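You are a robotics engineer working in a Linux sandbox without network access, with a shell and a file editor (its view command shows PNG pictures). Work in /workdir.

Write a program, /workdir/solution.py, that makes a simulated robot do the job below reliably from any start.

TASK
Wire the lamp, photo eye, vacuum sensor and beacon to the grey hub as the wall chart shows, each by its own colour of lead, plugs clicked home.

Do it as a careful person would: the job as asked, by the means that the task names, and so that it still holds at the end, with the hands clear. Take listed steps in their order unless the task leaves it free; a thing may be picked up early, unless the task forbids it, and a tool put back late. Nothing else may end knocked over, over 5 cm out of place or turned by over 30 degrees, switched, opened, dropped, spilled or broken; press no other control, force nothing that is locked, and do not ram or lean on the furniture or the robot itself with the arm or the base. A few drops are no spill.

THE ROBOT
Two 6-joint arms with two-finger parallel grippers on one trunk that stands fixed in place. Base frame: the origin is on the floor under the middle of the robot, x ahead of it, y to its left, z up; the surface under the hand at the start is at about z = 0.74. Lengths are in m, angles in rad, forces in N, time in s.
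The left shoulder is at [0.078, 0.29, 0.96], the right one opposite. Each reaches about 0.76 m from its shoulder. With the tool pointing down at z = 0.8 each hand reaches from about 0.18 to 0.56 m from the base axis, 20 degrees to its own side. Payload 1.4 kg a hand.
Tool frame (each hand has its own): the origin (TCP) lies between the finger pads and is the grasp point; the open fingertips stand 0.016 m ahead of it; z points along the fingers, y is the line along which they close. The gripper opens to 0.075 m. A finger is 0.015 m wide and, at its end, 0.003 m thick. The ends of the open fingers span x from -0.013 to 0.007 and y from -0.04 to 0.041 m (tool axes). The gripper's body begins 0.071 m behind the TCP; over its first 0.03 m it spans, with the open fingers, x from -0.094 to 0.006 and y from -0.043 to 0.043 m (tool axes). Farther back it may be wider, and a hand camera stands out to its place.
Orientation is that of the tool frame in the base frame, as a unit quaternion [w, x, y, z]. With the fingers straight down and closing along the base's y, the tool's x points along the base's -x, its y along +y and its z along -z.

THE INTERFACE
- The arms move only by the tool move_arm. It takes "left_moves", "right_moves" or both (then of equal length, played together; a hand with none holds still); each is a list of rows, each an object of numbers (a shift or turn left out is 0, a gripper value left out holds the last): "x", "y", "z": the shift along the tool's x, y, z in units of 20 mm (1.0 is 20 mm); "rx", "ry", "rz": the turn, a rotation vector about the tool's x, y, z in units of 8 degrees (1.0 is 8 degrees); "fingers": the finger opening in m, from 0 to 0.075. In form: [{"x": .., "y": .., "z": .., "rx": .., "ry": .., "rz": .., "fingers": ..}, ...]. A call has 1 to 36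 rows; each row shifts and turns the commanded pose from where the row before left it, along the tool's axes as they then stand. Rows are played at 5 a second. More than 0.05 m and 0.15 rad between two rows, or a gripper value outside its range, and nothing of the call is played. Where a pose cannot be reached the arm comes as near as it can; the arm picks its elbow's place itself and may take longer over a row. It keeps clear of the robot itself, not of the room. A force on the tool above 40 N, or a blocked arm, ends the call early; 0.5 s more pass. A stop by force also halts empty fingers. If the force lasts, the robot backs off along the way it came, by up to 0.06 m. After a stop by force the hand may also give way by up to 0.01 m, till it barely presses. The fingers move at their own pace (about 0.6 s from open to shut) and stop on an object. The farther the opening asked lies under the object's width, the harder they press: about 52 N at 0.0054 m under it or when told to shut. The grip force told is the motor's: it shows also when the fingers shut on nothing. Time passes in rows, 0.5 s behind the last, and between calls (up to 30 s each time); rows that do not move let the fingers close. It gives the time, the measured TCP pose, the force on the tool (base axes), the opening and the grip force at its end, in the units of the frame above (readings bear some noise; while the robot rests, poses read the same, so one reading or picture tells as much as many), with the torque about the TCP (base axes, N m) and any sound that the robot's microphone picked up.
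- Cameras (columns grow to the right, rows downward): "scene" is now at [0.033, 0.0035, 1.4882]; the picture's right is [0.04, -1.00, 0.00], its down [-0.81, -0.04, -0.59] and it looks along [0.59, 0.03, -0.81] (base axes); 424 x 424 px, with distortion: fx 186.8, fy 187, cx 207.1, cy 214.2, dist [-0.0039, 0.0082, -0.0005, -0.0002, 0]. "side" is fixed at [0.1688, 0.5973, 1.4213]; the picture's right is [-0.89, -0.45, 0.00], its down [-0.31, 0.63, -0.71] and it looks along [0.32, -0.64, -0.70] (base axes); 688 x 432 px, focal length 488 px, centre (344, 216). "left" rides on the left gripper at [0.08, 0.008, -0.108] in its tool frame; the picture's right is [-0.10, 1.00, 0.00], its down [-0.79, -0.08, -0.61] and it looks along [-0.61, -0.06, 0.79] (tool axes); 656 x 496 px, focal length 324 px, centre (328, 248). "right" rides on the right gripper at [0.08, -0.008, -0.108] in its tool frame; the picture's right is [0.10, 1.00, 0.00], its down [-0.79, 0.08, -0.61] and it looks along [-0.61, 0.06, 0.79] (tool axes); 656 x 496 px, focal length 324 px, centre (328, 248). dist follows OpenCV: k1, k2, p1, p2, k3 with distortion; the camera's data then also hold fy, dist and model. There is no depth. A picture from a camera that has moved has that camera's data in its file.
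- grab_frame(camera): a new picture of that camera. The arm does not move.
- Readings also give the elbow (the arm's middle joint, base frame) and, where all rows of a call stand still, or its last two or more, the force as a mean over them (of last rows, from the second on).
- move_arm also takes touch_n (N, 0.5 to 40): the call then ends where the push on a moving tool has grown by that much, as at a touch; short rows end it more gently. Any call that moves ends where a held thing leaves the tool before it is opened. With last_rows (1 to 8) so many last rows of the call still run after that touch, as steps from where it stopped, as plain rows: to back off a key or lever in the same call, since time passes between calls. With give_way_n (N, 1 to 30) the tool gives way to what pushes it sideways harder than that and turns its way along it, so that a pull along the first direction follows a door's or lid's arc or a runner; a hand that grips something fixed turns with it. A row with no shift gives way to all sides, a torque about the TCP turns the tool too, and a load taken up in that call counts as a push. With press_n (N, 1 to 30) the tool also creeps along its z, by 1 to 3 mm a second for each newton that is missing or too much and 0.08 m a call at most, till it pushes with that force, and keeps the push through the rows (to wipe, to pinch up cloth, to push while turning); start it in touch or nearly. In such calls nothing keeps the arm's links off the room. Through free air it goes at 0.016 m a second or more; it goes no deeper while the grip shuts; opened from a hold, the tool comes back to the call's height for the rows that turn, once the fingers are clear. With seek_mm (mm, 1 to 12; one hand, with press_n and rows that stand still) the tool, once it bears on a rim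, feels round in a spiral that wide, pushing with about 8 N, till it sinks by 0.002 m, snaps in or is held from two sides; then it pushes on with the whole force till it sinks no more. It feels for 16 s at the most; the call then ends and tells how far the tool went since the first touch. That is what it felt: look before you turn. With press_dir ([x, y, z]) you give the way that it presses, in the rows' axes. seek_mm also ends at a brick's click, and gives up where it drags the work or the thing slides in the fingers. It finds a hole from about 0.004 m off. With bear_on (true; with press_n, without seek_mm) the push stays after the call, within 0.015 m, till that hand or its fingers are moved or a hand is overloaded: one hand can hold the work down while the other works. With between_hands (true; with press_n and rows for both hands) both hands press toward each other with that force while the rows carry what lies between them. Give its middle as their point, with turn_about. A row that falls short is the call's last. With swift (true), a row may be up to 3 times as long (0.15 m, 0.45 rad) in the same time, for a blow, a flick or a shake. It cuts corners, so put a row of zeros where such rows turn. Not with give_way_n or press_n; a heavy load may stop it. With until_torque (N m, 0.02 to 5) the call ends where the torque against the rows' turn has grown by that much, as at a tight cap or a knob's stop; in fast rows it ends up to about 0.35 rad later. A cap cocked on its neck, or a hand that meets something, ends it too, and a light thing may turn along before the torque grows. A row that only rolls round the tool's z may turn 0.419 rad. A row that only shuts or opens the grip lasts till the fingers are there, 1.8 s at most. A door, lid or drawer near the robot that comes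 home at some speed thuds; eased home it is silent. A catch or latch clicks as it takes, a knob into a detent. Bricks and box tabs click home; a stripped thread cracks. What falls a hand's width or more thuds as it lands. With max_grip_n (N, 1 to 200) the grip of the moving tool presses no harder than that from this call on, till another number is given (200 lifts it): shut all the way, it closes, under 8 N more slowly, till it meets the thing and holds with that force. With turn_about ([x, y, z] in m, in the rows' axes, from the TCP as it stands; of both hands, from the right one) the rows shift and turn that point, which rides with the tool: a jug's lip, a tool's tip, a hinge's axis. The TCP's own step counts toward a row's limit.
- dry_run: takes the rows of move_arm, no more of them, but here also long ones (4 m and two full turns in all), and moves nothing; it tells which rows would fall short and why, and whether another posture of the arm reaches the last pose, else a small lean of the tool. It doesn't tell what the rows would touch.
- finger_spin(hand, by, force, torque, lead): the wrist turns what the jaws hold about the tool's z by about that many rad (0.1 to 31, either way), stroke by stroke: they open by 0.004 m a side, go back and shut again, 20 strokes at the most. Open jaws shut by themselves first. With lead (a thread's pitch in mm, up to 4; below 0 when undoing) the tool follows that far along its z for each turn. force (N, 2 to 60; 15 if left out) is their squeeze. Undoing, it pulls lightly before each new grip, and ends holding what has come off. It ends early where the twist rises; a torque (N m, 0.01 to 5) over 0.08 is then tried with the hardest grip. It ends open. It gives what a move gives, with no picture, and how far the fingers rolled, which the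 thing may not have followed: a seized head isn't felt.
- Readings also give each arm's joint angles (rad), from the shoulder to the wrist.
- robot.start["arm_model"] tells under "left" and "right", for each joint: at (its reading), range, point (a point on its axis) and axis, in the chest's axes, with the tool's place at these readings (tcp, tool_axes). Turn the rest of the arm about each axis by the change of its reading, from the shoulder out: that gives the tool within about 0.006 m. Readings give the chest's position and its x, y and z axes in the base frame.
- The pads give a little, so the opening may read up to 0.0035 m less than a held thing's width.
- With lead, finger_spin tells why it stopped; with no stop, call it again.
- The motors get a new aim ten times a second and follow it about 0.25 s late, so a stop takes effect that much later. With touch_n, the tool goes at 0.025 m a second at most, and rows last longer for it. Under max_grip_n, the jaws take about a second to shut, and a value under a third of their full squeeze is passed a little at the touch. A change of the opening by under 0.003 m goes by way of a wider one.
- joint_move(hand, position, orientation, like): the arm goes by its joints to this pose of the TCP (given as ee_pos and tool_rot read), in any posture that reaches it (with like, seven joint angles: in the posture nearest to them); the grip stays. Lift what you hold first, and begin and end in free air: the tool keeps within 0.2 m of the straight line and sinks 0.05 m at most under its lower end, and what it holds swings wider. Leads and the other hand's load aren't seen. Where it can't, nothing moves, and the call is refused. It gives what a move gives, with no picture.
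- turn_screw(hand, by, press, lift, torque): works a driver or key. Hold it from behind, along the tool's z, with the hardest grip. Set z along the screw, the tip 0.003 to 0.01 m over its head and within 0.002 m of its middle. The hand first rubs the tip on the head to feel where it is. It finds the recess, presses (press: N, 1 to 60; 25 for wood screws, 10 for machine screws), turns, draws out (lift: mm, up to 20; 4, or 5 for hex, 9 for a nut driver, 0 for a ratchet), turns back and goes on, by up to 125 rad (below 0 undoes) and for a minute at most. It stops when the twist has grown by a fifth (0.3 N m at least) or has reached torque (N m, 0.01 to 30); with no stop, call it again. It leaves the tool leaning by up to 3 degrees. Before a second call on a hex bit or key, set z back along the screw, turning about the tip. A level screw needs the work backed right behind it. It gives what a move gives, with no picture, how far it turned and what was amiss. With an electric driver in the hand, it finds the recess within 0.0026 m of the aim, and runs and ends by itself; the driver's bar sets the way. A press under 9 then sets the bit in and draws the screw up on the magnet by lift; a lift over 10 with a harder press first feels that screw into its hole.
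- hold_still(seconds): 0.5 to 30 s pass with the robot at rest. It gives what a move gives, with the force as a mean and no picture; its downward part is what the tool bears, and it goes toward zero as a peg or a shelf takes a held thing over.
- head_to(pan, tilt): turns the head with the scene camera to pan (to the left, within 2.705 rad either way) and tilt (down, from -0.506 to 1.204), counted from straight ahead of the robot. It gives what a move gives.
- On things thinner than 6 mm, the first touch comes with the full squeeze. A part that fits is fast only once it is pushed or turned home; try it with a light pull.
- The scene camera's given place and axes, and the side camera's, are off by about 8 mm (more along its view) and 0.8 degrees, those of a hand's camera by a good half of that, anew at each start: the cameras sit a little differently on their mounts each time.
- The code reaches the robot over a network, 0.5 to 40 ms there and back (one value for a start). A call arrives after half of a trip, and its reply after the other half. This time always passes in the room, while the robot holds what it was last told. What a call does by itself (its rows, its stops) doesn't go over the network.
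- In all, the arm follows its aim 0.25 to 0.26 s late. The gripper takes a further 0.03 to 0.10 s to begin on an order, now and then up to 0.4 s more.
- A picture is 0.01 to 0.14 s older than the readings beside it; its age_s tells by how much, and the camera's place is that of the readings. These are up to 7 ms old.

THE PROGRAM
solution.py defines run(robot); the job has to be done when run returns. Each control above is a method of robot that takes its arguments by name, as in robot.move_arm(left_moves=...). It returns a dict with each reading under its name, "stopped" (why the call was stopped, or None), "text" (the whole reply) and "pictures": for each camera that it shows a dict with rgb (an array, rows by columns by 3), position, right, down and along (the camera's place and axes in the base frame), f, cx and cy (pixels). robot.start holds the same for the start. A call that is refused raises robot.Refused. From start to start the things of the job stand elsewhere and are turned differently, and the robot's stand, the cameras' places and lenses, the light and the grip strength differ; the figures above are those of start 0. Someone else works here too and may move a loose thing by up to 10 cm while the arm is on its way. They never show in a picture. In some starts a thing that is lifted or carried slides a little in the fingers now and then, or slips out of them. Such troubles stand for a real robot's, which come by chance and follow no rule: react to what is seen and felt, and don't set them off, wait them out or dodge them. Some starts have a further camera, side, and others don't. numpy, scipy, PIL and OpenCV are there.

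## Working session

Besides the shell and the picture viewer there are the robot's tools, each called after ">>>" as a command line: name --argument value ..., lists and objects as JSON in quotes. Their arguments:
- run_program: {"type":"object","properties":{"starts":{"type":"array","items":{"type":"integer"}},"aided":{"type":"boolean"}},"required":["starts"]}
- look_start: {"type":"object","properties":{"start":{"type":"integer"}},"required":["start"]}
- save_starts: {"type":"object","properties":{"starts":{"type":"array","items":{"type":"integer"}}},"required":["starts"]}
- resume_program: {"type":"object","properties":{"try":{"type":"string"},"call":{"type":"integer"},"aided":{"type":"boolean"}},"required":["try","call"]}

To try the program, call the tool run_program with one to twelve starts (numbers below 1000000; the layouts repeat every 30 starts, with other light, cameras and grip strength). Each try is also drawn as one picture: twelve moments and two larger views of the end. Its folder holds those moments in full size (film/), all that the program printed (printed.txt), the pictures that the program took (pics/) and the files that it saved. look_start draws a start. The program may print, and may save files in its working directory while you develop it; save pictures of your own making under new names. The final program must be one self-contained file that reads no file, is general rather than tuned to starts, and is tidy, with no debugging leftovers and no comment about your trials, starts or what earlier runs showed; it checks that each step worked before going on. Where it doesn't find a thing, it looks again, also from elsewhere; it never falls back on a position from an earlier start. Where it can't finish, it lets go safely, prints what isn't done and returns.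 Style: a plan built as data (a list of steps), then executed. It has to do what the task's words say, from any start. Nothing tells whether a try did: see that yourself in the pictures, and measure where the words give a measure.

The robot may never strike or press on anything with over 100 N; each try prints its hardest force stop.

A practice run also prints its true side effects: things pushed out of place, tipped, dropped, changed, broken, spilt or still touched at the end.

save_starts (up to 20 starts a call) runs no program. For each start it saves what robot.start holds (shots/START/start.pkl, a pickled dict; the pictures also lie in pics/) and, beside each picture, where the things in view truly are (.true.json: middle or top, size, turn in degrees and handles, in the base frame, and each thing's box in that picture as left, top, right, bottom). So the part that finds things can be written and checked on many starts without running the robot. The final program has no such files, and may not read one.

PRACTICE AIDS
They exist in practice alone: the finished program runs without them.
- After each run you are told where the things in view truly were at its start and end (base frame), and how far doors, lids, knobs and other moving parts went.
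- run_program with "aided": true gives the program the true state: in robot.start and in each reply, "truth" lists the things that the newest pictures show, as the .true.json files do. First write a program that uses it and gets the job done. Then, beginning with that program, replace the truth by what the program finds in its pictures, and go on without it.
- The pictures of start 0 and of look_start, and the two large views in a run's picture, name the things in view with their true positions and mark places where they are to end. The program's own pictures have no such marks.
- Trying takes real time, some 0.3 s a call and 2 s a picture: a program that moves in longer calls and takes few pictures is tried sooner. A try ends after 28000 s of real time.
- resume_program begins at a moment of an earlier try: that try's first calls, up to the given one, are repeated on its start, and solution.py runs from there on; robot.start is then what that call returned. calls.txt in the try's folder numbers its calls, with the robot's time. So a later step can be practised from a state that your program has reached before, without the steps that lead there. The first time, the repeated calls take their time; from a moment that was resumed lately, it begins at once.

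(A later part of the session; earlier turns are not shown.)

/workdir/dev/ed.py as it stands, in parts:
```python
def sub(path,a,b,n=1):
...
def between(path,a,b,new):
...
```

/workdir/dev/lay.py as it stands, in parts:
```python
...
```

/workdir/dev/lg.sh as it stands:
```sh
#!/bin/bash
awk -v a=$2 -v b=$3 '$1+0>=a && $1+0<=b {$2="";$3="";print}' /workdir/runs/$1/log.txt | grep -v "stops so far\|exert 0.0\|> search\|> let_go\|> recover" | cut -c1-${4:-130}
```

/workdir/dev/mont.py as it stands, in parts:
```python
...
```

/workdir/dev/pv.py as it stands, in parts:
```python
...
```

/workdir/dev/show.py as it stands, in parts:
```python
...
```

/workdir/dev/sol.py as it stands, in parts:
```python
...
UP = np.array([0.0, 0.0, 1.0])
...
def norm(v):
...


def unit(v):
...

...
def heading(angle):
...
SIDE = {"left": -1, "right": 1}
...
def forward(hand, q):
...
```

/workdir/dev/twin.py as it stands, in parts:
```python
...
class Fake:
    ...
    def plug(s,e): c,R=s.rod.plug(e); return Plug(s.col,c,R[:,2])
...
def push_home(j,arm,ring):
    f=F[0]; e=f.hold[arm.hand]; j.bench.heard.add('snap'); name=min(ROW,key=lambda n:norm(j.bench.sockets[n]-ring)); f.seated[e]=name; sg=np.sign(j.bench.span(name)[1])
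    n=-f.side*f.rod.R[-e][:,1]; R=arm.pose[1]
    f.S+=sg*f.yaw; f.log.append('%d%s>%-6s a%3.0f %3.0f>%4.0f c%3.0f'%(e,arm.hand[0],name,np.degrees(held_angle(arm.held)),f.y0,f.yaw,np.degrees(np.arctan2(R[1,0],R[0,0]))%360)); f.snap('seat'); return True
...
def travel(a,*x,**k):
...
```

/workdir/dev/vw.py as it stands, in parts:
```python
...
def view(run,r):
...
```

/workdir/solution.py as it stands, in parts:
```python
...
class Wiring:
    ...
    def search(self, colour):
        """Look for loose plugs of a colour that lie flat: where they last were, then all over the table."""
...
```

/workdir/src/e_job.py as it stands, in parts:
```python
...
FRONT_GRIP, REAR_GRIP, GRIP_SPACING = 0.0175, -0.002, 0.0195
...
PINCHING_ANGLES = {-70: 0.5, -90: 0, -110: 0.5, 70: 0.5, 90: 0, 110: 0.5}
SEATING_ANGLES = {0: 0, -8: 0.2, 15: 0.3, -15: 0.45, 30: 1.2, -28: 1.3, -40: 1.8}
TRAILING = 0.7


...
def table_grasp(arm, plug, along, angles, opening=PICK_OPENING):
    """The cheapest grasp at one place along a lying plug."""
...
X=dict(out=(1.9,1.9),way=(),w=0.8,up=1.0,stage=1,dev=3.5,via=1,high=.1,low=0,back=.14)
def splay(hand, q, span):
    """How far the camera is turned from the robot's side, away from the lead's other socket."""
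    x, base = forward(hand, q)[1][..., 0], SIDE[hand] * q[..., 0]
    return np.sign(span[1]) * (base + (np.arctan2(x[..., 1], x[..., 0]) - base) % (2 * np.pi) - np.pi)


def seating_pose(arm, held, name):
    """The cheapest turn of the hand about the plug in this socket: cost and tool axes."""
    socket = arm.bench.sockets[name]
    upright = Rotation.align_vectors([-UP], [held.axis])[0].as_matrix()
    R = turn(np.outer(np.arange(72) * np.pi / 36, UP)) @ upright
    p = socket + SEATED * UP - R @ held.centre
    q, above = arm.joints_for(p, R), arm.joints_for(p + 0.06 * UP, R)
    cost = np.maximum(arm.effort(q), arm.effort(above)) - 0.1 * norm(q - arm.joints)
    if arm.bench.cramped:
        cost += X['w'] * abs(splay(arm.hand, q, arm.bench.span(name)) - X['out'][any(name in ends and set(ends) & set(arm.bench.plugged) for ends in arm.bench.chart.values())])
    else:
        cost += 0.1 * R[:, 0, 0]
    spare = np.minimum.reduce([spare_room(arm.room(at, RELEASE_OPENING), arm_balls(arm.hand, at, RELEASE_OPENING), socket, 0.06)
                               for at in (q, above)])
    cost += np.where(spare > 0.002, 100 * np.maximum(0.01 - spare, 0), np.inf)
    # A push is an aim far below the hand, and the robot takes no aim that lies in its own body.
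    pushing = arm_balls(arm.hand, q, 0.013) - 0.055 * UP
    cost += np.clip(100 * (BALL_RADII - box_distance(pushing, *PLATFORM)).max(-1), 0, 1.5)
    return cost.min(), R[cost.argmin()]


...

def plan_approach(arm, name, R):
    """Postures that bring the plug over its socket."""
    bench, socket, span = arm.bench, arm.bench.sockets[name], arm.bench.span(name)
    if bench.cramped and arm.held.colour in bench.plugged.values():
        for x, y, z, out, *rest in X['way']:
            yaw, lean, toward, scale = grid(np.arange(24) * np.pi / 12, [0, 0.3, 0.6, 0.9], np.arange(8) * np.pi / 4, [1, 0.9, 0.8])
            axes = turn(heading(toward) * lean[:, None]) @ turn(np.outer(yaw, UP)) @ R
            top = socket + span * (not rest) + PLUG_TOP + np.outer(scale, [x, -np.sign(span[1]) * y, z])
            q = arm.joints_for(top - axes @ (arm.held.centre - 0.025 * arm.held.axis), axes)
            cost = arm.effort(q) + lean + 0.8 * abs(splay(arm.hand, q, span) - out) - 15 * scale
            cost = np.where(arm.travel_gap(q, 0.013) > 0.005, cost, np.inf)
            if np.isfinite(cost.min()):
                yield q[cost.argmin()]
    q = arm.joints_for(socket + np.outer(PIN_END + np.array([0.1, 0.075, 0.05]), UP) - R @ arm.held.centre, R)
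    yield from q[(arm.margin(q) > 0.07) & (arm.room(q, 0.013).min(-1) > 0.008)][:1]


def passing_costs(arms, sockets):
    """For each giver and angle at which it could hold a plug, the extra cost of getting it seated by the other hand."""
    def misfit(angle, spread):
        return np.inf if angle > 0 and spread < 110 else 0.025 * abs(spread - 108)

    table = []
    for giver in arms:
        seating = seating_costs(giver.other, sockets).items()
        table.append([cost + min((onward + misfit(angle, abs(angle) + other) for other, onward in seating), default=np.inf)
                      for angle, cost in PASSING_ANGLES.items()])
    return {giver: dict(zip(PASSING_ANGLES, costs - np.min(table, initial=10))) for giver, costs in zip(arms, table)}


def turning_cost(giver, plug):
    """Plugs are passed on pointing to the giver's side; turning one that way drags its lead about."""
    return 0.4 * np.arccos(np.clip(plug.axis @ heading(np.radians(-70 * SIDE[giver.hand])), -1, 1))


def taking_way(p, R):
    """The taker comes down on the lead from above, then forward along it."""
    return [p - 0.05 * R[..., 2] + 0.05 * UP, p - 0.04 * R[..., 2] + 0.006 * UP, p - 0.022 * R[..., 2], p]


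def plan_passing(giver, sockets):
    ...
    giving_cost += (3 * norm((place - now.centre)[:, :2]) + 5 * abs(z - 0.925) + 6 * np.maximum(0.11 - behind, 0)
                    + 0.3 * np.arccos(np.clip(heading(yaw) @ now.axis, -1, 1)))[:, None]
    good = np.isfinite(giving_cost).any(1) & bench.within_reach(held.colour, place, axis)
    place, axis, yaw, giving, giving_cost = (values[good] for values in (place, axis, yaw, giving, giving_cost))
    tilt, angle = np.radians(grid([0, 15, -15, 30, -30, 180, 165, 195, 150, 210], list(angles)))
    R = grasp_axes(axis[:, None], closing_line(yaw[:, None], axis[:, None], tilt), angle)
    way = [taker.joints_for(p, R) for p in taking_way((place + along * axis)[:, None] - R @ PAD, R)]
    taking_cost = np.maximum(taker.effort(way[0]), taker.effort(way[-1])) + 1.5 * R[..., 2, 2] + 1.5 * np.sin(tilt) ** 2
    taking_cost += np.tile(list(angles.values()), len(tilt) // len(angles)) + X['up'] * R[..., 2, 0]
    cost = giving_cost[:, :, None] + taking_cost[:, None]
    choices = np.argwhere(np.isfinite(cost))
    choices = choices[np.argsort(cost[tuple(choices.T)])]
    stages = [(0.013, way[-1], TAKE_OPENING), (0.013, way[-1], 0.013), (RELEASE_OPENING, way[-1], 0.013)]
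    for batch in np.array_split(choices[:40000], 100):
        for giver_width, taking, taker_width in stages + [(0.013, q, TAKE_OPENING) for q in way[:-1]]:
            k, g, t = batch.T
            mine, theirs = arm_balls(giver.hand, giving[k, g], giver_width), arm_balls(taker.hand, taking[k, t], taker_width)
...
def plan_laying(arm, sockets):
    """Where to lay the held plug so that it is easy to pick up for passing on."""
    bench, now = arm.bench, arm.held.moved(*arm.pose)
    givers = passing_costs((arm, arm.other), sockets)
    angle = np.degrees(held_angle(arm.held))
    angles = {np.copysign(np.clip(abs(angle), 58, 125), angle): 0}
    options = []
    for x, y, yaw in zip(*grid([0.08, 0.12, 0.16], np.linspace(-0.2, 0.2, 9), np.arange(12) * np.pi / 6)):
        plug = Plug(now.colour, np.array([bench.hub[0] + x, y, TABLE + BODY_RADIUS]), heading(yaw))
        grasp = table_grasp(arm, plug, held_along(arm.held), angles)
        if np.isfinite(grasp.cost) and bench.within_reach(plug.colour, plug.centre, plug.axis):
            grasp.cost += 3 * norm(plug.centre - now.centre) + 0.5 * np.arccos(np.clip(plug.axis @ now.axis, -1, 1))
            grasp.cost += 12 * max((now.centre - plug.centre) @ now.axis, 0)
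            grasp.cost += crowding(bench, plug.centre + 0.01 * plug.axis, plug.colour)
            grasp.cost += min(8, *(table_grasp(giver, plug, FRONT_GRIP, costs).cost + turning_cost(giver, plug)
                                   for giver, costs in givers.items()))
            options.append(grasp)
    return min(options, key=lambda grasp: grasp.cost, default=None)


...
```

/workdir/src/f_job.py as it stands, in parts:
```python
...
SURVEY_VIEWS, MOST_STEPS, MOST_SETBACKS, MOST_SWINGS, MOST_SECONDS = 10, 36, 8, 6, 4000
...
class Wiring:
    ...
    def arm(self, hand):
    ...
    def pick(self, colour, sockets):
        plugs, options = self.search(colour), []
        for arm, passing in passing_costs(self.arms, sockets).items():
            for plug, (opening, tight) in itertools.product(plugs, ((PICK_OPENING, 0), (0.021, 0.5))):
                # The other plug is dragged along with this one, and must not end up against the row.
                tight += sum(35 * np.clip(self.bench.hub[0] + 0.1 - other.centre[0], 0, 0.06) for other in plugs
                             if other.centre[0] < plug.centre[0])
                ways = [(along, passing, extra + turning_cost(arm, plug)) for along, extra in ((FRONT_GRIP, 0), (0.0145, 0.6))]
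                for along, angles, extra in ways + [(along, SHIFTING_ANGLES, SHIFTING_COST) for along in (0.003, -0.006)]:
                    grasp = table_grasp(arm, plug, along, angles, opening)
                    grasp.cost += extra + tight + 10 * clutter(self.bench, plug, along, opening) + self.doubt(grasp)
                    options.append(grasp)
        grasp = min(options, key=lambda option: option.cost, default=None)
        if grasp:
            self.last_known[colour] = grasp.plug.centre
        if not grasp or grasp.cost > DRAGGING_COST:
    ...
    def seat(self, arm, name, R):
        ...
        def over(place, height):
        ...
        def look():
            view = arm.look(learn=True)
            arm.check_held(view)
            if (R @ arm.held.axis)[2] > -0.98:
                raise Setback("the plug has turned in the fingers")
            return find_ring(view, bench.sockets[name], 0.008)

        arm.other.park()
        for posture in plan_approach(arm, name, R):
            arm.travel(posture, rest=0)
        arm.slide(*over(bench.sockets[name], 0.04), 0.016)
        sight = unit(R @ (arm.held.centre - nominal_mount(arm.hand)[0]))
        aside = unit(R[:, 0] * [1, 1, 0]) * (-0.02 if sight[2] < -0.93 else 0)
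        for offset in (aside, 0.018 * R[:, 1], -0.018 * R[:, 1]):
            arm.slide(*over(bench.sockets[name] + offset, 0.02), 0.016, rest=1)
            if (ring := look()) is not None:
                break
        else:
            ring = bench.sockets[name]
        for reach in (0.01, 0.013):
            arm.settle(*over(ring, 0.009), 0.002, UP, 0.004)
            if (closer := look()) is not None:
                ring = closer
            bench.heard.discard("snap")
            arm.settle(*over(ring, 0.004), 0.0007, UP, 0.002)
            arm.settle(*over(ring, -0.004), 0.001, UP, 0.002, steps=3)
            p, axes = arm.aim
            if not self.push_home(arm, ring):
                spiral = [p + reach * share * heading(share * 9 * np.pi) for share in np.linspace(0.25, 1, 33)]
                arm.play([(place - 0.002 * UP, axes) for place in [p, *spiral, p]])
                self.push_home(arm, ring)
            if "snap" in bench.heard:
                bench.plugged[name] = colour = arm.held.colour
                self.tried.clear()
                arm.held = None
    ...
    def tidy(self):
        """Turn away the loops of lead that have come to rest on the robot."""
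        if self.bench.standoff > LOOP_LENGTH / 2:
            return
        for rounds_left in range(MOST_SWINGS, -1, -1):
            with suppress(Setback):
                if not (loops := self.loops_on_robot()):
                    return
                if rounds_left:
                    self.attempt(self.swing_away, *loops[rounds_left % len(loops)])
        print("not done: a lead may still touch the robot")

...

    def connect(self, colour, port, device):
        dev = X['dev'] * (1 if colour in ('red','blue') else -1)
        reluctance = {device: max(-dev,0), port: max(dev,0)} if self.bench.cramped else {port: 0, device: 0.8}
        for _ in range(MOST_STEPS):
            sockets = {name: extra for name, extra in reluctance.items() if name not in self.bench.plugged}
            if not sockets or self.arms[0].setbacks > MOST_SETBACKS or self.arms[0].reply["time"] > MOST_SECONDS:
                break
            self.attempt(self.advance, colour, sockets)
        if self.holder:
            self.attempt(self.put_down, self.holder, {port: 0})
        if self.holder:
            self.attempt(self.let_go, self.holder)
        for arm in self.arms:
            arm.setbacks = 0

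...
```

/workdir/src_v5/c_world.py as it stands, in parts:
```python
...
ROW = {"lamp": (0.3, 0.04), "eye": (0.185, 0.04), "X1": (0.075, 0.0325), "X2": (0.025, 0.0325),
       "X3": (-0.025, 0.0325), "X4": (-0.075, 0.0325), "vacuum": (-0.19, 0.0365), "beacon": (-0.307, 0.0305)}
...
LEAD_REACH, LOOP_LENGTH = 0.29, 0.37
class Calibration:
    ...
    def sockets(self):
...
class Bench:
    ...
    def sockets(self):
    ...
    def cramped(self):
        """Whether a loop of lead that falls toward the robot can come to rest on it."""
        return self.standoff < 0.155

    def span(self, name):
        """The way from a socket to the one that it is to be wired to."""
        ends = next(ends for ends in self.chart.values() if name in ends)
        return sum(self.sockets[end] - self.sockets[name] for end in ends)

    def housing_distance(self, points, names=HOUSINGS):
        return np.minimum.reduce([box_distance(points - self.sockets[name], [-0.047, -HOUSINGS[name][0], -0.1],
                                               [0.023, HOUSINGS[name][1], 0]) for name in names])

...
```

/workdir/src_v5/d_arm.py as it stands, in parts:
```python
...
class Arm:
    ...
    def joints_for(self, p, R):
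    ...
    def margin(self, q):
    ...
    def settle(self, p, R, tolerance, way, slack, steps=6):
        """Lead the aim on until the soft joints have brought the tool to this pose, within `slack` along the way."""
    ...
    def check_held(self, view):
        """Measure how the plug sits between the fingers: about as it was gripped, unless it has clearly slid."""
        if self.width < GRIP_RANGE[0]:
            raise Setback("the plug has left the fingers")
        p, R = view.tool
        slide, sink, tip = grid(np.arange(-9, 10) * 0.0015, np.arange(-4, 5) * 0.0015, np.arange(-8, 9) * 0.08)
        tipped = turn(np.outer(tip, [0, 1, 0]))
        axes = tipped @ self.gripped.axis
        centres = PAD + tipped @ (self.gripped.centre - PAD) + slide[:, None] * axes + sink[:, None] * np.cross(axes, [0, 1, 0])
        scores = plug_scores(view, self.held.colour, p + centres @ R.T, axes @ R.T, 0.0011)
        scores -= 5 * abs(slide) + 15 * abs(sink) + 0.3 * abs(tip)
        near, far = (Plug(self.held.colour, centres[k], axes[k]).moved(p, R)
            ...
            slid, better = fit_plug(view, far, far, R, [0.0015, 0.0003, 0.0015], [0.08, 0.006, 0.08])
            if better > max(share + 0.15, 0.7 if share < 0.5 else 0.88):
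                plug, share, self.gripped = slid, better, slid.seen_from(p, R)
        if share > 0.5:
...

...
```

```bash
cd /workdir/dev && time python3 twin.py "
for cache,o in (('a',1.9),('c',0),('b',-1.9)):
  for way in ((),((.28,.1,.1,o),)): trial(LONG,0 if not way and o>=0 else 2,out=(1.9,o),way=way,cache=cache)"
```

```text
 1 red    p0 x 0.218 0l>lamp   a -0  77>  90 c 90 | 1r>X2     a -1  96> 285 c270 S 195| apex   2 z   3 near  -2 gap  42 n52 
11 red    p1 x 0.211 0l>lamp   a -8  72> 110 c110 | 1l>X2     a -8 109> 245 c245 S 135| apex   1 z  -0 near  -2 gap  30 n53 
17 red    p2 x 0.220 0l>lamp   a -0  92>  90 c 90 | 1r>X2     a 16 100> 295 c280 S 205| apex   1 z   1 near  -1 gap  48 n52 
29 red    p3 x 0.224 0l>lamp   a -0  81>  77 c 85 | 1r>X2     a 15  95> 300 c285 S 223| apex   1 z   2 near  -2 gap  50 n52 
 7 red    p0 x 0.226 0l>lamp   a -0 100>  85 c 85 | 1r>X2     a 15 102> 300 c285 S 215| apex   2 z   3 near  -1 gap  56 n52 
 3 red    p1 x 0.231 0l>lamp   a -8  96>  85 c 85 | 1l>X2     a -7 121> 258 c250 S 173| apex   2 z   1 near  -0 gap  72 n53 
26 red    p2 x 0.260 0l>lamp   a -0  83>  70 c 70 | 1r>X2     a -1  87> 305 c290 S 235| apex   2 z   4 near  -3 gap  67 n52 
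 4 red    p3 x 0.269 0l>lamp   a -0  97>  70 c 70 | 1r>X2     a -1 107> 313 c290 S 243| apex   0 z   2 near  -2 gap  93 n52 
21 red    p0 x 0.234 0l>lamp   a -0  92>  75 c 75 | 1r>X2     a 15  95> 305 c290 S 230| apex   2 z   3 near  -1 gap  65 n52 
 6 red    p1 x 0.242 0l>lamp   a -8  72>  98 c 90 | 1l>X2     a  0 119> 258 c250 S 160| apex   2 z   1 near  -0 gap  84 n53 
12 red    p2 x 0.244 0l>lamp   a -0  76>  70 c 70 | 1r>X2     a -1  90> 285 c270 S 215| apex   2 z   3 near  -5 gap  39 n52 
 5 red    p3 x 0.276 0l>lamp   a -0  67>  70 c 70 | 1r>X2     a -1  94> 305 c290 S 235| apex   0 z   2 near  -2 gap 101 n52 
 1 green  p0 x 0.218 0l>X3     a -0  85>  95 c 95 | 1r>beacon a  1 191> 291 c270 S 196| apex   3 z   4 near  -0 gap  57 n64 
11 green  p1 x 0.211 0l>X3     a -8  93> 126 c110 | 1r>beacon a -8 242> 242 c250 S 116| apex   3 z   0 near  -1 gap  39 n64 
17 green  p2 x 0.220 0l>X3     a -0  75>  90 c 90 | 1r>beacon a -1 110> 278 c270 S 188| apex   2 z   3 near  -5 gap  15 n52 
29 green  p3 x 0.224 0l>X3     a -0 100>  85 c 85 | 1r>beacon a  0 224> 267 c275 S 182| apex   2 z   3 near  -1 gap  59 n64 
 7 green  p0 x 0.226 0l>X3     a -0  98>  86 c 85 | 1r>beacon a  1 222> 312 c275 S 226| apex   2 z   4 near  -1 gap  62 n64 
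 3 green  p1 x 0.231 0l>X3     a -0  82>  96 c 80 | 1l>beacon a-58 171> 234 c218 S 139| apex   2 z   1 near  -1 gap  60 n42 
26 green  p2 x 0.260 0l>X3     a 15  74>  78 c 70 | 1r>beacon a  1 191> 263 c265 S 185| apex   4 z   1 near  -0 gap 102 n66 
 4 green  p3 x 0.269 1l>X3     a -0  68>  70 c 70 | 0r>beacon a  1 135> 345 c285 S 275| apex   6 z   3 near  -0 gap 111 n52 
21 green  p0 x 0.234 0l>X3     a -0  83>  68 c 75 | 1r>beacon a -0 210> 269 c285 S 201| apex   3 z   3 near  -1 gap  62 n64 
 6 green  p1 x 0.242 0l>X3     a -0 109>  87 c 70 | 1l>beacon a-58 195> 220 c221 S 133| apex   3 z   0 near  -1 gap  74 n42 
12 green  p2 x 0.244 0l>X3     a 15 117>  86 c 70 | 1r>beacon a  0 193> 281 c290 S 195| apex   5 z   1 near  -1 gap  74 n126 
 5 green  p3 x 0.276 0l>X3     a -0  69>  70 c 70 | 1r>beacon a  0 232> 282 c290 S 212| apex   2 z   2 near  -1 gap 107 n64 
red 12 undone 0 side 2 touch 0 apex 2; green 12 undone 0 side 1 touch 0 apex 3;
way=((0.28, 0.1, 0.1, 1.9),) red 12 undone 0 side 2 touch 0 apex 2; green 12 undone 0 side 1 touch 0 apex 4;
 1 red    p0 x 0.218 0l>lamp   a -0  77>  90 c 90 | 1l>X2     a -8  96> 180 c180 S  90| apex   6 z   6 near  -0 gap  56 n53 
11 red    p1 x 0.211 0l>lamp   a -8  72> 110 c110 | 1l>X2     a-15 109> 180 c180 S  70| apex   3 z   0 near  -1 gap  46 n53 
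17 red    p2 x 0.220 0l>lamp   a -0  92>  90 c 90 | 1r>X2     a-15 100> 195 c180 S 105| apex   5 z   1 near  -1 gap  52 n52 
29 red    p3 x 0.224 0l>lamp   a -0  81>  77 c 85 | 1l>X2     a -8  95> 180 c180 S 103| apex   4 z   3 near  -0 gap  65 n53 
 7 red    p0 x 0.226 0l>lamp   a -0 100>  85 c 85 | 1r>X2     a-15 102> 195 c180 S 110| apex   5 z   4 near  -1 gap  61 n52 
 3 red    p1 x 0.231 0l>lamp   a -8  96>  85 c 85 | 1l>X2     a-15 121> 188 c180 S 103| apex   3 z   0 near  -1 gap  63 n53 
26 red    p2 x 0.260 0l>lamp   a -0  83>  70 c 70 | 1l>X2     a -8  87> 180 c180 S 110| apex   7 z   4 near  -0 gap  98 n53 
 4 red    p3 x 0.269 0l>lamp   a -0  97>  70 c 70 | 1l>X2     a -8 107> 188 c180 S 118| apex   4 z   3 near  -0 gap 109 n53 
21 red    p0 x 0.234 0l>lamp   a -0  92>  75 c 75 | 1l>X2     a -8  95> 148 c140 S  73| apex   7 z   7 near  -0 gap  76 n53 
 6 red    p1 x 0.242 0l>lamp   a -8  72>  98 c 90 | 1l>X2     a-15 119> 188 c180 S  90| apex   3 z   0 near  -1 gap  75 n53 
12 red    p2 x 0.244 0l>lamp   a -0  76>  70 c 70 | 1r>X2     a-15  90> 195 c180 S 125| apex   5 z   1 near  -1 gap  75 n52 
 5 red    p3 x 0.276 0l>lamp   a -0  67>  70 c 70 | 1l>X2     a -8  94> 180 c180 S 110| apex   4 z   3 near  -0 gap 116 n53 
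 1 green  p0 x 0.218 0l>X3     a -0  85>  95 c 95 | 1r>beacon a-15 201> 229 c200 S 134| apex   5 z   5 near  -1 gap  53 n64 
11 green  p1 x 0.211 0l>X3     a -8  93> 126 c110 | 1r>beacon a-15 242> 202 c180 S  76| apex   4 z   0 near  -0 gap  51 n64 
17 green  p2 x 0.220 0l>X3     a -0  75>  90 c 90 | 1r>beacon a-15 110> 258 c205 S 168| apex   4 z   0 near  -2 gap  43 n52 
29 green  p3 x 0.224 0l>X3     a -0 100>  85 c 85 | 1r>beacon a-15 224> 217 c180 S 132| apex   4 z   3 near  -0 gap  63 n64 
 7 green  p0 x 0.226 0l>X3     a -0  98>  86 c 85 | 1r>beacon a-15 222> 232 c180 S 146| apex   5 z   4 near  -1 gap  61 n64 
 3 green  p1 x 0.231 0l>X3     a -0  82>  96 c 80 | 1l>beacon a-58 171> 234 c218 S 139| apex   2 z   1 near  -1 gap  60 n42 
26 green  p2 x 0.260 0l>X3     a 15  74>  78 c 70 | 1r>beacon a -8 191> 203 c190 S 125| apex   6 z   3 near  -1 gap  92 n66 
 4 green  p3 x 0.269 1l>X3     a -0  68>  70 c 70 | 0r>beacon a -8 135> 250 c190 S 180| apex  -5 z  15 near  -6 gap  77 n52 
21 green  p0 x 0.234 0l>X3     a -0  83>  68 c 75 | 1r>beacon a-15 210> 209 c180 S 141| apex   5 z   4 near  -1 gap  71 n64 
 6 green  p1 x 0.242 0l>X3     a -0 109>  87 c 70 | 1l>beacon a-58 195> 220 c221 S 133| apex   3 z   0 near  -1 gap  74 n42 
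12 green  p2 x 0.244 0l>X3     a 15 117>  86 c 70 | 1r>beacon a-15 193> 201 c180 S 115| apex   7 z   3 near  -0 gap  81 n126 
 5 green  p3 x 0.276 0l>X3     a -0  69>  70 c 70 | 1r>beacon a  0 232> 192 c200 S 122| apex   5 z   3 near  -0 gap 117 n64 
out=(1.9, 0) red 12 undone 0 side 0 touch 0 apex 5; green 12 undone 0 side 1 touch 0 apex 4;
out=(1.9, 0) way=((0.28, 0.1, 0.1, 0),) red 12 undone 0 side 0 touch 0 apex 5; green 12 undone 0 side 0 touch 0 apex 5;
out=(1.9, -1.9) red 12 undone 0 side 0 touch 0 apex 8; green 12 undone 1 side 1 touch 0 apex 5;
out=(1.9, -1.9) way=((0.28, 0.1, 0.1, -1.9),) red 12 undone 0 side 0 touch 0 apex 8; green 12 undone 1 side 1 touch 0 apex 5;
real	3m20.939s
user	5m39.731s
sys	0m7.456s
```

```bash
cd /workdir/dev && ./lg.sh 031_start61 113 200 150 | grep -vE "let_go|recover" | head -60; python3 show.py 031_start61 6 .75 d120 d131 d134 d143 d149 d156
```

```text
113   fit share 1.00 moved [ 0.3 -0.5 1.5]
113   held right a -102.3 s 17.0 off -1.9 w 13.3
113   > pass_over right [0.158 0.334 2.064 0.68 0.679 1.063] -0.003 -0.262 [ 0.592 0.775 -0.224]
115   fit share 1.00 moved [-0.9 -0.7 1.4]
115   held right a -102.6 s 17.3 off -1.7 w 13.3
119   fit share 0.79 moved [ 2. 2. -1.8]
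123   grip left w 12.9 F [-0.8 1. -0. ] at [ 0.321 -0.07 0.926] z [ 0.47 -0.56 -0.69]
126   > seat left eye .
132   fit share 0.56 moved [-0.3 -0.5 0.1]
132   fit share 0.31 moved [-0.8 -1.5 -1. ] SLID
132   held left a -14.5 s -1.5 off -0.7 w 12.9
134   fit share 0.62 moved [-0.1 -0.5 0. ]
134   fit share 0.62 moved [-1.2 -2.7 -1.5] SLID
134   held left a -14.7 s -1.6 off -0.6 w 12.9
141   exert -11.0 F [-0.9 3.5 14. ] pin [3.3 0.3 6. ] tilt 0.4
142   exert -20.0 F [ 0.6 3.5 22.4] pin [2.1 0.4 5.1] tilt 0.1
145   exert -11.0 F [-0.3 3.8 13.8] pin [ 2.3 -1. 5.9] tilt 1.1
146   exert -20.0 F [ 0.5 4.3 23.1] pin [ 1.5 -0.6 5.1] tilt 0.9
150   fit share 0.62 moved [-0.2 -0.3 -0.4]
150   fit share 0.89 moved [0.1 0.5 0.3] SLID
150   held left a -33.4 s -1.5 off 2.0 w 12.9
151   > seat left eye .
157   fit share 0.19 moved [0.2 0.1 0.1]
157   fit share 0.19 moved [1.1 1.5 0.2] SLID
157   held left a -33.4 s -1.5 off 2.0 w 12.9
159   fit share 0.19 moved [0.4 0.2 0.3]
159   fit share 0.81 moved [0.9 1.5 0. ] SLID
159   held left a -36.6 s -1.6 off 2.1 w 12.9
161   fit share 0.57 moved [0.4 0.1 0.5]
161   fit share 0.19 moved [ 0. 0.6 -0.4] SLID
161   held left a -37.4 s -1.2 off 2.5 w 12.9
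163   fit share 0.25 moved [0.2 0.2 0.4]
163   fit share 0.19 moved [ 0.2 0.4 -0.1] SLID
163   held left a -37.4 s -1.2 off 2.5 w 12.9
169   exert -11.0 F [0.8 3.1 9. ] pin [-0.6 -0.8 4.3] tilt 0.2
170   exert -20.0 F [ 0.9 4. 16.4] pin [-0.5 -0.3 3. ] tilt 0.3
171   exert -27.0 F [ 2.1 4.1 20.9] pin [-0.6 -0.4 2.3] tilt 1.0
174   exert -11.0 F [0.6 2.6 8.8] pin [-1.9 -1. 4.2] tilt 1.4
175   exert -20.0 F [ 0.8 3.6 15.8] pin [-2. -1. 2.7] tilt 1.5
176   exert -27.0 F [ 1.6 5. 20.9] pin [-1.9 -0.7 1.9] tilt 2.0
180   fit share 0.19 moved [-0. -0.2 0.8]
180   fit share 0.12 moved [ 0.1 0.3 -0.2] SLID
180   held left a -37.4 s -1.2 off 2.5 w 12.9
187   exert -11.0 F [1. 3.2 8.8] pin [ 1.6 -0.7 4.5] tilt 0.3
188   exert -20.0 F [ 1.9 3.9 16.2] pin [ 1.7 -0.5 3.5] tilt 0.4
189   exert -27.0 F [ 1.8 4.3 20.9] pin [ 1.8 -0.2 2.4] tilt 0.5
192   exert -11.0 F [1.1 3.1 8.4] pin [-5.8 -1.5 3.9] tilt 1.8
193   exert -20.0 F [ 1.1 3.4 15.8] pin [-6. -0.9 2.8] tilt 1.9
194   exert -27.0 F [ 2.3 4.3 20.2] pin [-6.2 -0.9 2.1] tilt 2.5
197   > put_down left {'eye': 0, 'X1': 3.5}
```

View /tmp/m.png

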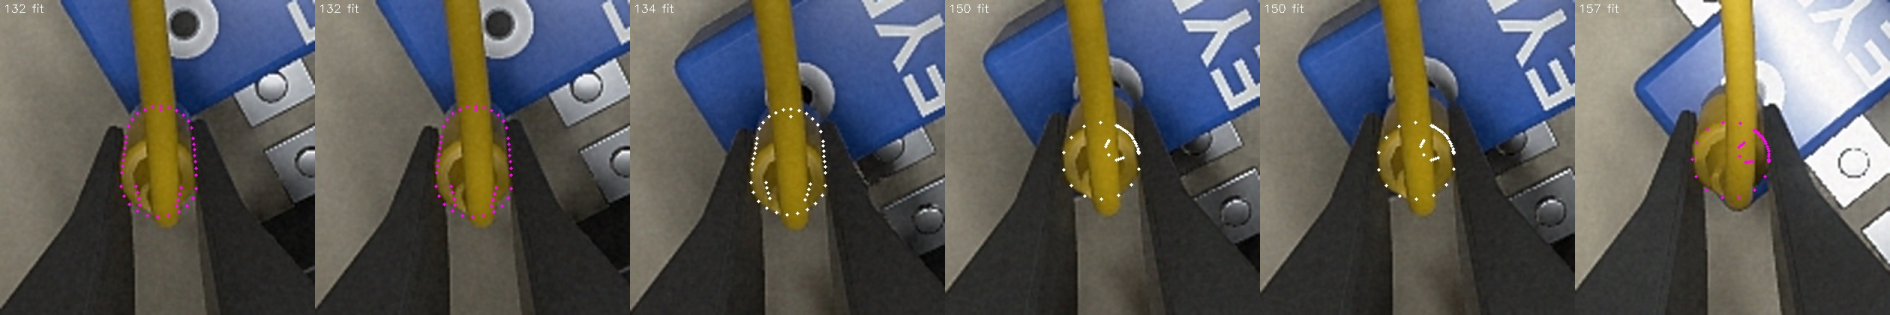

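```bash
cd /workdir/dev && cat > sp.py <<'E'
import sys,glob,re
for d in sorted(sum((glob.glob('/workdir/runs/'+g) for g in sys.argv[1:]),[])):
    try: L=open(d+'/log.txt').read().split('\n')
    except Exception: continue
    s=''
    for l in L:
        if m:=re.search(r'> seat (\w)\w+ (\w+)',l): s+=' | %s %s'%(m[1],m[2]); new=1
        if m:=re.search(r'held \w+ a (\S+)',l): a=float(m[1])
        if m:=re.search(r'exert -11.* pin \[\s*(\S+)\s+(\S+)\s+([^\s\]]+)',l):
            if new: s+=' a%.0f'%a; new=0
            s+=' (%s %s %s)'%m.groups()
        if 'heard: snap' in l: s+='!'
    if s: print(d[14:],s)
E
python3 sp.py '01[3-8]*' '03*'; grep -l seek_mm ../runs/*/solution.py
```

```text
013_start0  | r X3 a1 (0.9 -0.5 3.)! | r eye a30 (0.7 -0.4 1.3)! | l X2 | l X2 a21 (0.1 3.2 12.3) (2.3 1.5 12.4) (0.9 1.8 12.1) | l X2 a21 (1.6 1.8 12.6) (0.1 2.1 11.8) (0.2 2.7 11.9) | l X2 a15 (-0.9 1.3 3.8)! | l lamp a-1 (3.7 -0.1 7.) (-1. -1.9 2.)! | r X4 a1 (0.6 -0.6 1.5)! | r vacuum a-2 (-0.6 -0.2 4.1)! | l X1 a0 (-0.9 0.1 6.1)! | r beacon a-0 (-0. 2.3 2.2)!
013_start1  | l X2 a-14 (-1. -0.3 5.)! | l lamp a-16 (0.7 0. 5.)! | r X3 a-15 (0.8 -0.7 3.2) (2.2 0.4 2.6) (0.7 2.9 2.) | r X3 a-15 (1.9 -2. -9.3) (-1.3 -4.2 -14.) (-3.6 -5.2 -14.2) | r X3 a-15 (1.5 -2.9 -11.7) (-3.3 -3.8 -14.3) (-1.1 -2.7 -14.1) | l X3 a-16 (-1.1 -0.1 3.1)! | r eye a-38 (0.4 1.9 4.7) (0.8 1. 6.5) (-1. 6.1 6.5) | r eye a-38 (-0.3 -1.7 6.5) (1.9 3. 6.7) (0.6 4.5 6.) | r eye a-38 (-2.9 0.4 6.3) (-0.2 3.7 6.6) (-2.7 2.8 6.9) | r eye a-14 (2.9 0.8 4.9) | r eye | r eye | l X1 a59 (-1.2 0.2 6.9) (-0.4 1.2 2.4)! | r eye a-14 (0.6 -3.3 0.9)! | r X4 a-14 (-0.8 -1.4 7.6)! | r vacuum a-31 (0.4 -0.8 4.5)! | r beacon a-30 (-3.8 -0.3 12.6)! (0. -1.5 4.6)
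013_start10  | r X2 a-39 (-1.7 -1.5 8.8) (-0.2 2.3 3.2)! | l lamp a-1 (-1.6 -0.4 2.2)! | r X3 a30 (3.2 4.4 8.5) (0.9 0.3 8.8) (2.9 0.7 8.6) | r X3! a30 (-2.5 -2.2 0.3) | l eye a-0 (2.9 0.6 4.)! | r beacon a-1 (-0.7 -0.8 3.)! | l X1 a15 (-1.3 0.7 1.)! | r X4 | r X4 | r X4 a12 (-0.1 -0.2 4.)! | r vacuum a0 (-1.3 -0.5 4.4)!
013_start13  | l X2 a-0 (-0.6 -1.1 2.3)! | l lamp a0 (0.2 -1.1 2.)! | r X3 a15 (2.7 0.6 7.1) (1.5 -3.2 2.6)! | r eye a15 (0.4 -1.6 7.5) (2. 1.7 7.6)! (-0.6 -3.7 -1.) | l X1 a0 (-1.7 -0.6 3.5)! | r beacon | r beacon | r beacon a-1 (4.4 -1.9 9.3) (0.3 0. 3.4)! | r X4 a16 (0.2 -1.9 2.9)! | r vacuum a1 (1.1 -0.3 9.4) (2. 0.2 9.6) | r vacuum a-6 (0.6 -1.8 7.6)! | l eye a1 (-0.5 -0.6 4.1)!
017_start34  | l X3 a-9 (2.5 -2.9 11.6) (1.6 -3. 11.4) (-0.7 -0.1 5.6)! | r beacon a-1 (-1. 1. 7.)! | l X2 a-10 (0.3 0.4 4.1)! | l lamp a-8 (-0.1 -0.5 3.2)! | r X1 a-2 (1.5 -1. 5.2)! | l eye a1 (0.2 0.2 3.1)! | r X4 a-0 (0.1 -0. 3.9)! | r vacuum a0 (-1.4 0. 7.1)!
018_start47  | l X2 a-15 (1. -0. 4.8)! | l lamp a-0 (-3.2 -1. 7.3) (-2.9 -0.4 7.) (-0. -1.7 3.2)! | l X3 a-16 (1.4 -0.7 4.5)! | r beacon a-16 (-0.1 0.6 5.5)! | l X1 a-29 (1. 0.1 2.3)! | l eye a-30 (-0.4 0.8 5.5) (-2.1 3.2 5.8) (2.7 -0.6 2.7)! | l X4 a-28 (0.4 0.9 3.)! | r vacuum a-16 (-0.1 0.9 4.2)!
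018_start58  | l X2 a-9 (1.1 1.6 2.1)! | l lamp a-1 (1.9 0.2 3.2)! | l X1 a-1 (0.4 0.6 1.2)! | l eye a1 (0.9 0.8 3.3)! | l X4 | r X4 a0 (1.6 -0.5 6.)! | r vacuum a-0 (-1.4 -0.1 3.7)! | r X3 a-1 (-0.8 -0.3 3.2)! | r beacon a-1 (-1.1 0.4 3.2)!
030_start61  | l X2 a-9 (-1.1 0. 3.2)! | l lamp a-15 (-0.5 -0.6 4.7)! | l X1 a-8 (-2.5 0.8 1.3)! | l eye a-16 (-0.6 -1.4 4.1)! | r X4 a-17 (0.3 0.7 7.9)! | r vacuum a-9 (-0.3 1.3 4.5)! | r beacon a-8 (-0.9 0.7 3.8)! | r X3 a-9 (-1.3 4.9 8.2) (-1.9 5.7 8.2) (-0.2 1.4 6.) (-0. 1.4 5.) | r X3 a-9 (0.6 -0.5 5.2)! (-1.6 -4.8 0.8) (-2.9 0.1 0.9) (-1.9 0.2 -1.) (-1.5 -1.5 2.3) (-0.9 0.9 1.9) (-2. -2.5 -1.5) (-0.1 -3. -1.9) (-0.4 0.6 -2.2)
030_start70  | r X2 a30 (0.2 -2.9 2.5)! | l lamp a30 (-2.1 -0. 1.8)! | l X1 a-0 (-2.4 0.9 4.7)! | l eye a-0 (0.1 0.1 -0.1)! | r X4 a-15 (1.5 -1.5 3.)! | l vacuum a-53 (-3.3 -1.1 1.2)! | r beacon a-1 (0.9 -1.2 4.2)! | r X3 | r X3 | r X3 a-27 (0.6 -0.9 4.)!
031_start61  | l lamp a-8 (-1.3 0.5 2.5)! | l X2 a-9 (0.1 -0.5 1.8)! | l eye a-15 (3.3 0.3 6.) (2.3 -1. 5.9) | l eye a-37 (-0.6 -0.8 4.3) (-1.9 -1. 4.2) (1.6 -0.7 4.5) (-5.8 -1.5 3.9) | l eye | l eye a-32 (1.7 -0.3 5.1) (-3.8 -3.2 4.8) (1.7 0.1 4.3) (1.6 4. 1.2) | r eye a31 (-1.7 -1.1 7.1) (-2.2 0.3 7.5) (-1.6 -1.3 6.7) (-1.8 -0.5 7.2) | r eye a-56 (-0.1 -0.2 0.1) | r eye a-56 (0. -0.2 -0.3) | r eye a-56 (-0.5 -0.4 -0.1) | l eye a-14 (-1.3 0.8 0.8)! | l X1 a-2 (-1.4 0.8 2.2)! | r vacuum a-16 (-4.2 1.4 4.9)! | r X4 a-16 (-1.4 0.8 3.2)! | r beacon a-27 (-3.1 2. 3.4)! | r X3 a-15 (-1.9 0.1 5.7)!
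../runs/009_start0/solution.py
```

```bash
cd /workdir/dev && cat > e.py <<'E'
from ed import *
e,f,c,d='src/e_job.py','src/f_job.py','src/c_world.py','src/d_arm.py'
between(e,"X=dict(","def seating_pose",'''def splay(hand, q, span):
    """How far the camera, toward which a lead leaves the hand, is turned from the robot's side, away from the other socket."""
    x, base = forward(hand, q)[1][..., 0], SIDE[hand] * q[..., 0]
    return np.sign(span[1]) * (base + (np.arctan2(x[..., 1], x[..., 0]) - base) % (2 * np.pi) - np.pi)


''')
between(e,"    if arm.bench.cramped:\n        cost += X","    else:\n        cost += 0.1 * R",'''    if bench.cramped:
        span = bench.sockets[bench.partner(name)] - socket
        wanted = SPLAYS["first" if bench.partner(name) not in bench.plugged else "wide" if norm(span) > 0.2 else "narrow"]
        cost += 0.8 * abs(splay(arm.hand, q, span) - wanted)
''')
sub(e,"    socket = arm.bench.sockets[name]\n    upright","    bench, socket = arm.bench, arm.bench.sockets[name]\n    upright")
sub(e,"TRAILING = 0.7\n",'''# A lead keeps the bend that it lay in. Its loop falls toward the wall if the plugs are turned so as to open that bend.
SPLAYS = {"first": 1.9, "wide": 1.3, "narrow": -1.9}
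''')
sub(e,"{0: 0, -8: 0.2, 15: 0.3, -15: 0.45, 30: 1.2, -28: 1.3, -40: 1.8}","{0: 0, -8: 0.3, 15: 0.3, -15: 0.8, 30: 1.3, -28: 1.7, -40: 2.2}")
between(e,"def plan_approach","def passing_costs","")
sub(e,"+ X['up'] * R[..., 2, 0]","+ (1 if bench.cramped else -0.25) * R[..., 2, 0]")
between(e,"def turning_cost","def taking_way",'''def with_turning(costs, giver, plug):
    """Plugs are passed on pointing to the giver's side; turning one that way drags its lead about, or even twists it."""
    turning = np.arccos(np.clip(plug.axis @ heading(np.radians(-70 * SIDE[giver.hand])), -1, 1))
    return {angle: cost + 0.4 * turning + 2 * (angle > 0) * max(turning - 1.3, 0) for angle, cost in costs.items()}


''')
sub(e,"table_grasp(giver, plug, FRONT_GRIP, costs).cost + turning_cost(giver, plug)","table_grasp(giver, plug, FRONT_GRIP, with_turning(costs, giver, plug)).cost")
sub(f,"(along, passing, extra + turning_cost(arm, plug))","(along, with_turning(passing, arm, plug), extra)")
between(c,"    def span(","    def housing_distance",'''    def partner(self, name):
        """The socket that this one is to be wired to."""
        return next(end for ends in self.chart.values() if name in ends for end in ends if end != name)

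''')
sub(c,"self.standoff < 0.155","self.standoff < LOOP_LENGTH / 2")
sub(f,"if self.bench.standoff > LOOP_LENGTH / 2:","if not self.bench.cramped:")
sub(f,'''        for posture in plan_approach(arm, name, R):
            arm.travel(posture, rest=0)
''','''        above = [arm.joints_for(*over(bench.sockets[name], height)) for height in (0.1, 0.075, 0.05)]
        arm.travel(next((q for q in above if arm.margin(q) > 0.07), above[-1]), rest=0)
''')
sub(f,'''        for reach in (0.01, 0.013):
''','''        for reach, doubt in ((0.01, 0), (0.014, 0.002), (0.014, -0.002)):
''')
sub(f,'''            arm.settle(*over(ring, 0.004), 0.0007, UP, 0.002)
            arm.settle(*over(ring, -0.004), 0.001, UP, 0.002, steps=3)
''','''            hole = ring + doubt * R[:, arm.setbacks % 2] * [1, 1, 0]
            arm.settle(*over(hole, 0.004), 0.0007, UP, 0.002)
            arm.settle(*over(hole, -0.004), 0.001, UP, 0.002, steps=3)
''')
between(f,"        dev = X","        for _ in range(MOST_STEPS)",'''        reluctance = self.reluctance(colour, port, device)
''')
sub(f,"    def connect(",'''    def reluctance(self, colour, port, device):
        """The cost of beginning with either socket. If cramped, the first is the one on the side of the lead's bend."""
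        bench = self.bench
        if not bench.cramped:
            return {port: 0, device: 0.8}
        bend = -sum(plug.axis[1] for plug in [plug for plug in bench.lying if plug.colour == colour] or self.search(colour))
        return dict(zip(sorted((port, device), key=lambda name: -bend * bench.sockets[name][1]), (0, 5)))

    def connect(''')
sub(d,'''            if better > max(share + 0.15, 0.7 if share < 0.5 else 0.88):
''','''            end_on = slid.axis @ unit(slid.centre - view.place) > 0.975
            if better > max(share + 0.15, 0.7 if share < 0.5 else 0.88) and not end_on:
''')
s=open('twin.py').read()
s=s.replace("np.sign(j.bench.span(name)[1])","np.sign(ROW[j.bench.partner(name)][0]-ROW[name][0])").replace("sol.X","sol.SPLAYS"); open('twin.py','w').write(s)
E
python3 e.py; cd .. && dev/build.sh && python3 dev/names.py; cd dev && rm /tmp/tw_*; time python3 twin.py "
for n in 'pick put_down pass_over seat'.split():
    def w(n=n,f=getattr(Wiring,n)):
        def g(j,*a): F[0].log.append(n[:3]+(a[0].hand[0] if n!='pick' else '')); return f(j,*a)
        return g
    setattr(Wiring,n,w())
many([(l,'green',p) for l,p in ((1,0),(3,1),(12,2),(5,3))]+[(l,c,1) for l in (1,13) for c in ('red','yellow','blue')])"
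```

```text
1843 lines; longest 129
 1 green  p0 x 0.218 pic | pasr | seal | 0l>X3     a -0  85>  95 c 95 | pic | putl | pic | pasl | sear | 1r>beacon a  0 201> 239 c255 S 144| apex   5 z   5 near   0 gap  61 n64 
 3 green  p1 x 0.231 pic | pasr | seal | 0l>X3     a -0  82>  96 c 80 | pic | seal | 1l>beacon a-58 171> 234 c218 S 139| apex   2 z   1 near  -1 gap  60 n42 
12 green  p2 x 0.244 pic | pasr | seal | 0l>X3     a 15 117>  86 c 70 | pic | putl | pic | putr | pic | putr | pic | putr | pic | putl | pic | putl | pic | pasl | sear | 1r>beacon a  1 192> 238 c255 S 152| apex   6 z   3 near  -2 gap  70 n126 
 5 green  p3 x 0.276 pic | pasr | seal | 0l>X3     a -0  69>  70 c 70 | pic | putl | pic | pasl | sear | 1r>beacon a  0 232> 247 c255 S 177| apex   4 z   3 near  -0 gap 118 n64 
 1 red    p1 x 0.218 pic | pasr | seal | 0l>lamp   a -0  77>  90 c 90 | pic | pasl | sear | 1r>X2     a -0 101> 270 c255 S 180| apex   1 z  -1 near  -2 gap  38 n52 
 1 yellow p1 x 0.218 pic | pasl | sear | 0r>X1     a 15 263> 275 c275 | pic | pasr | seal | 1l>eye    a -0 198> 245 c260 S  30| apex  13 z   0 near  -0 gap  60 n52 
 1 blue   p1 x 0.218 pic | pasl | sear | 1r>vacuum a -0 290> 270 c270 | pic | pasl | sear | 0r>X4     a -0 236> 277 c270 S  -7| apex  13 z   1 near   0 gap  61 n53 
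13 red    p1 x 0.302 pic | pasr | seal | 0l>lamp   a -0  91>  70 c 70 | pic | pasr | seal | 1l>X2     a  1  96> 235 c235 S 165| apex   5 z   0 near  -0 gap 144 n53 
13 yellow p1 x 0.302 pic | pasl | sear | 0r>X1     a -0 280> 297 c290 | pic | pasr | seal | 1l>eye    a -0 199> 195 c255 S 102| apex  13 z   0 near  -0 gap 144 n52 
13 blue   p1 x 0.302 pic | pasl | sear | 0r>vacuum a -0 285> 282 c290 | pic | pasl | sear | 1r>X4     a -0 237> 281 c290 S   1| apex  12 z  -1 near  -0 gap 144 n53 
red 2 undone 0 side 0 touch 0 apex 3; yellow 2 undone 0 side 0 touch 0 apex 13; green 4 undone 0 side 0 touch 0 apex 4; blue 2 undone 0 side 0 touch 0 apex 13;
real	0m30.468s
user	0m54.672s
sys	0m1.131s
```

```bash
cd /workdir/dev && python3 twin.py "
h=Wiring.hover
def hv(g):
    a=g.arm; print(a.hand,'cost %.1f'%g.cost,g.along,np.degrees(g.angle).round(),(g.plug.centre-a.bench.hub).round(3),g.plug.axis.round(2),{x.hand:[round(float(v),1) for v in c.values()] for x,c in passing_costs((a,a.other),{'beacon':5}).items()},[round(table_grasp(x,g.plug,FRONT_GRIP,PASSING_ANGLES).cost,1) for x in (a,a.other)],file=sys.stderr); h(g)
Wiring.hover=staticmethod(hv)
for l,p in ((1,0),(12,2)): sim(l,'green',p)"
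```

```text
right cost 0.9 0.0175 111.0 [ 0.17   0.119 -0.025] [-0.08 -1.    0.04] {'right': [inf, inf, inf, inf, inf, inf], 'left': [0.0, 0.3, 0.5, 0.6, 0.5, 1.6]} [np.float64(0.7), np.float64(0.2)]
left cost 4.6 0.003 -70.0 [ 0.205  0.056 -0.025] [ 0.97 -0.22  0.1 ] {'left': [0.0, 0.5, 0.5, 0.7, 0.5, 1.6], 'right': [inf, inf, inf, inf, inf, inf]} [np.float64(inf), np.float64(inf)]
left cost 1.6 0.0175 -90.0 [ 0.172 -0.009 -0.025] [0.93 0.36 0.08] {'left': [0.0, 0.5, 0.5, 0.7, 0.5, 1.6], 'right': [inf, inf, inf, inf, inf, inf]} [np.float64(0.9), np.float64(2.8)]
right cost 1.6 0.0175 98.0 [ 0.23   0.053 -0.025] [ 0.46 -0.89  0.03] {'right': [inf, inf, inf, inf, inf, inf], 'left': [0.0, 0.5, 0.5, 0.8, 0.5, 1.6]} [np.float64(1.2), np.float64(1.2)]
left cost 4.6 -0.006 -70.0 [ 0.222  0.035 -0.025] [ 0.91 -0.41  0.07] {'left': [0.0, 0.4, 0.5, 0.7, 0.5, 1.6], 'right': [inf, inf, inf, inf, inf, inf]} [np.float64(inf), np.float64(inf)]
right cost 4.6 -0.006 -90.0 [ 0.174 -0.044 -0.025] [0.99 0.1  0.1 ] {'right': [inf, inf, inf, inf, inf, inf], 'left': [0.0, 0.4, 0.5, 0.7, 0.5, 1.6]} [np.float64(inf), np.float64(inf)]
right cost 4.5 -0.006 -90.0 [ 0.169 -0.091 -0.024] [ 0.99 -0.09  0.12] {'right': [inf, inf, inf, inf, inf, inf], 'left': [0.0, 0.4, 0.5, 0.7, 0.5, 1.6]} [np.float64(inf), np.float64(inf)]
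right cost 4.5 -0.006 -90.0 [ 0.164 -0.14  -0.025] [ 0.95 -0.28  0.11] {'right': [inf, inf, inf, inf, inf, inf], 'left': [0.0, 0.4, 0.5, 0.7, 0.5, 1.6]} [np.float64(1.7), np.float64(inf)]
left cost 5.9 0.003 -70.0 [ 0.165 -0.142 -0.025] [ 0.96 -0.24  0.1 ] {'left': [0.0, 0.4, 0.5, 0.7, 0.5, 1.6], 'right': [inf, inf, inf, inf, inf, inf]} [np.float64(inf), np.float64(1.9)]
left cost 5.5 0.003 -70.0 [ 0.163 -0.083 -0.025] [ 0.99 -0.1   0.07] {'left': [0.0, 0.4, 0.5, 0.7, 0.5, 1.6], 'right': [inf, inf, inf, inf, inf, inf]} [np.float64(inf), np.float64(4.7)]
left cost 4.7 0.0175 -90.0 [ 0.173 -0.038 -0.025] [0.97 0.2  0.11] {'left': [0.0, 0.4, 0.5, 0.7, 0.5, 1.6], 'right': [inf, inf, inf, inf, inf, inf]} [np.float64(3.0), np.float64(inf)]
```

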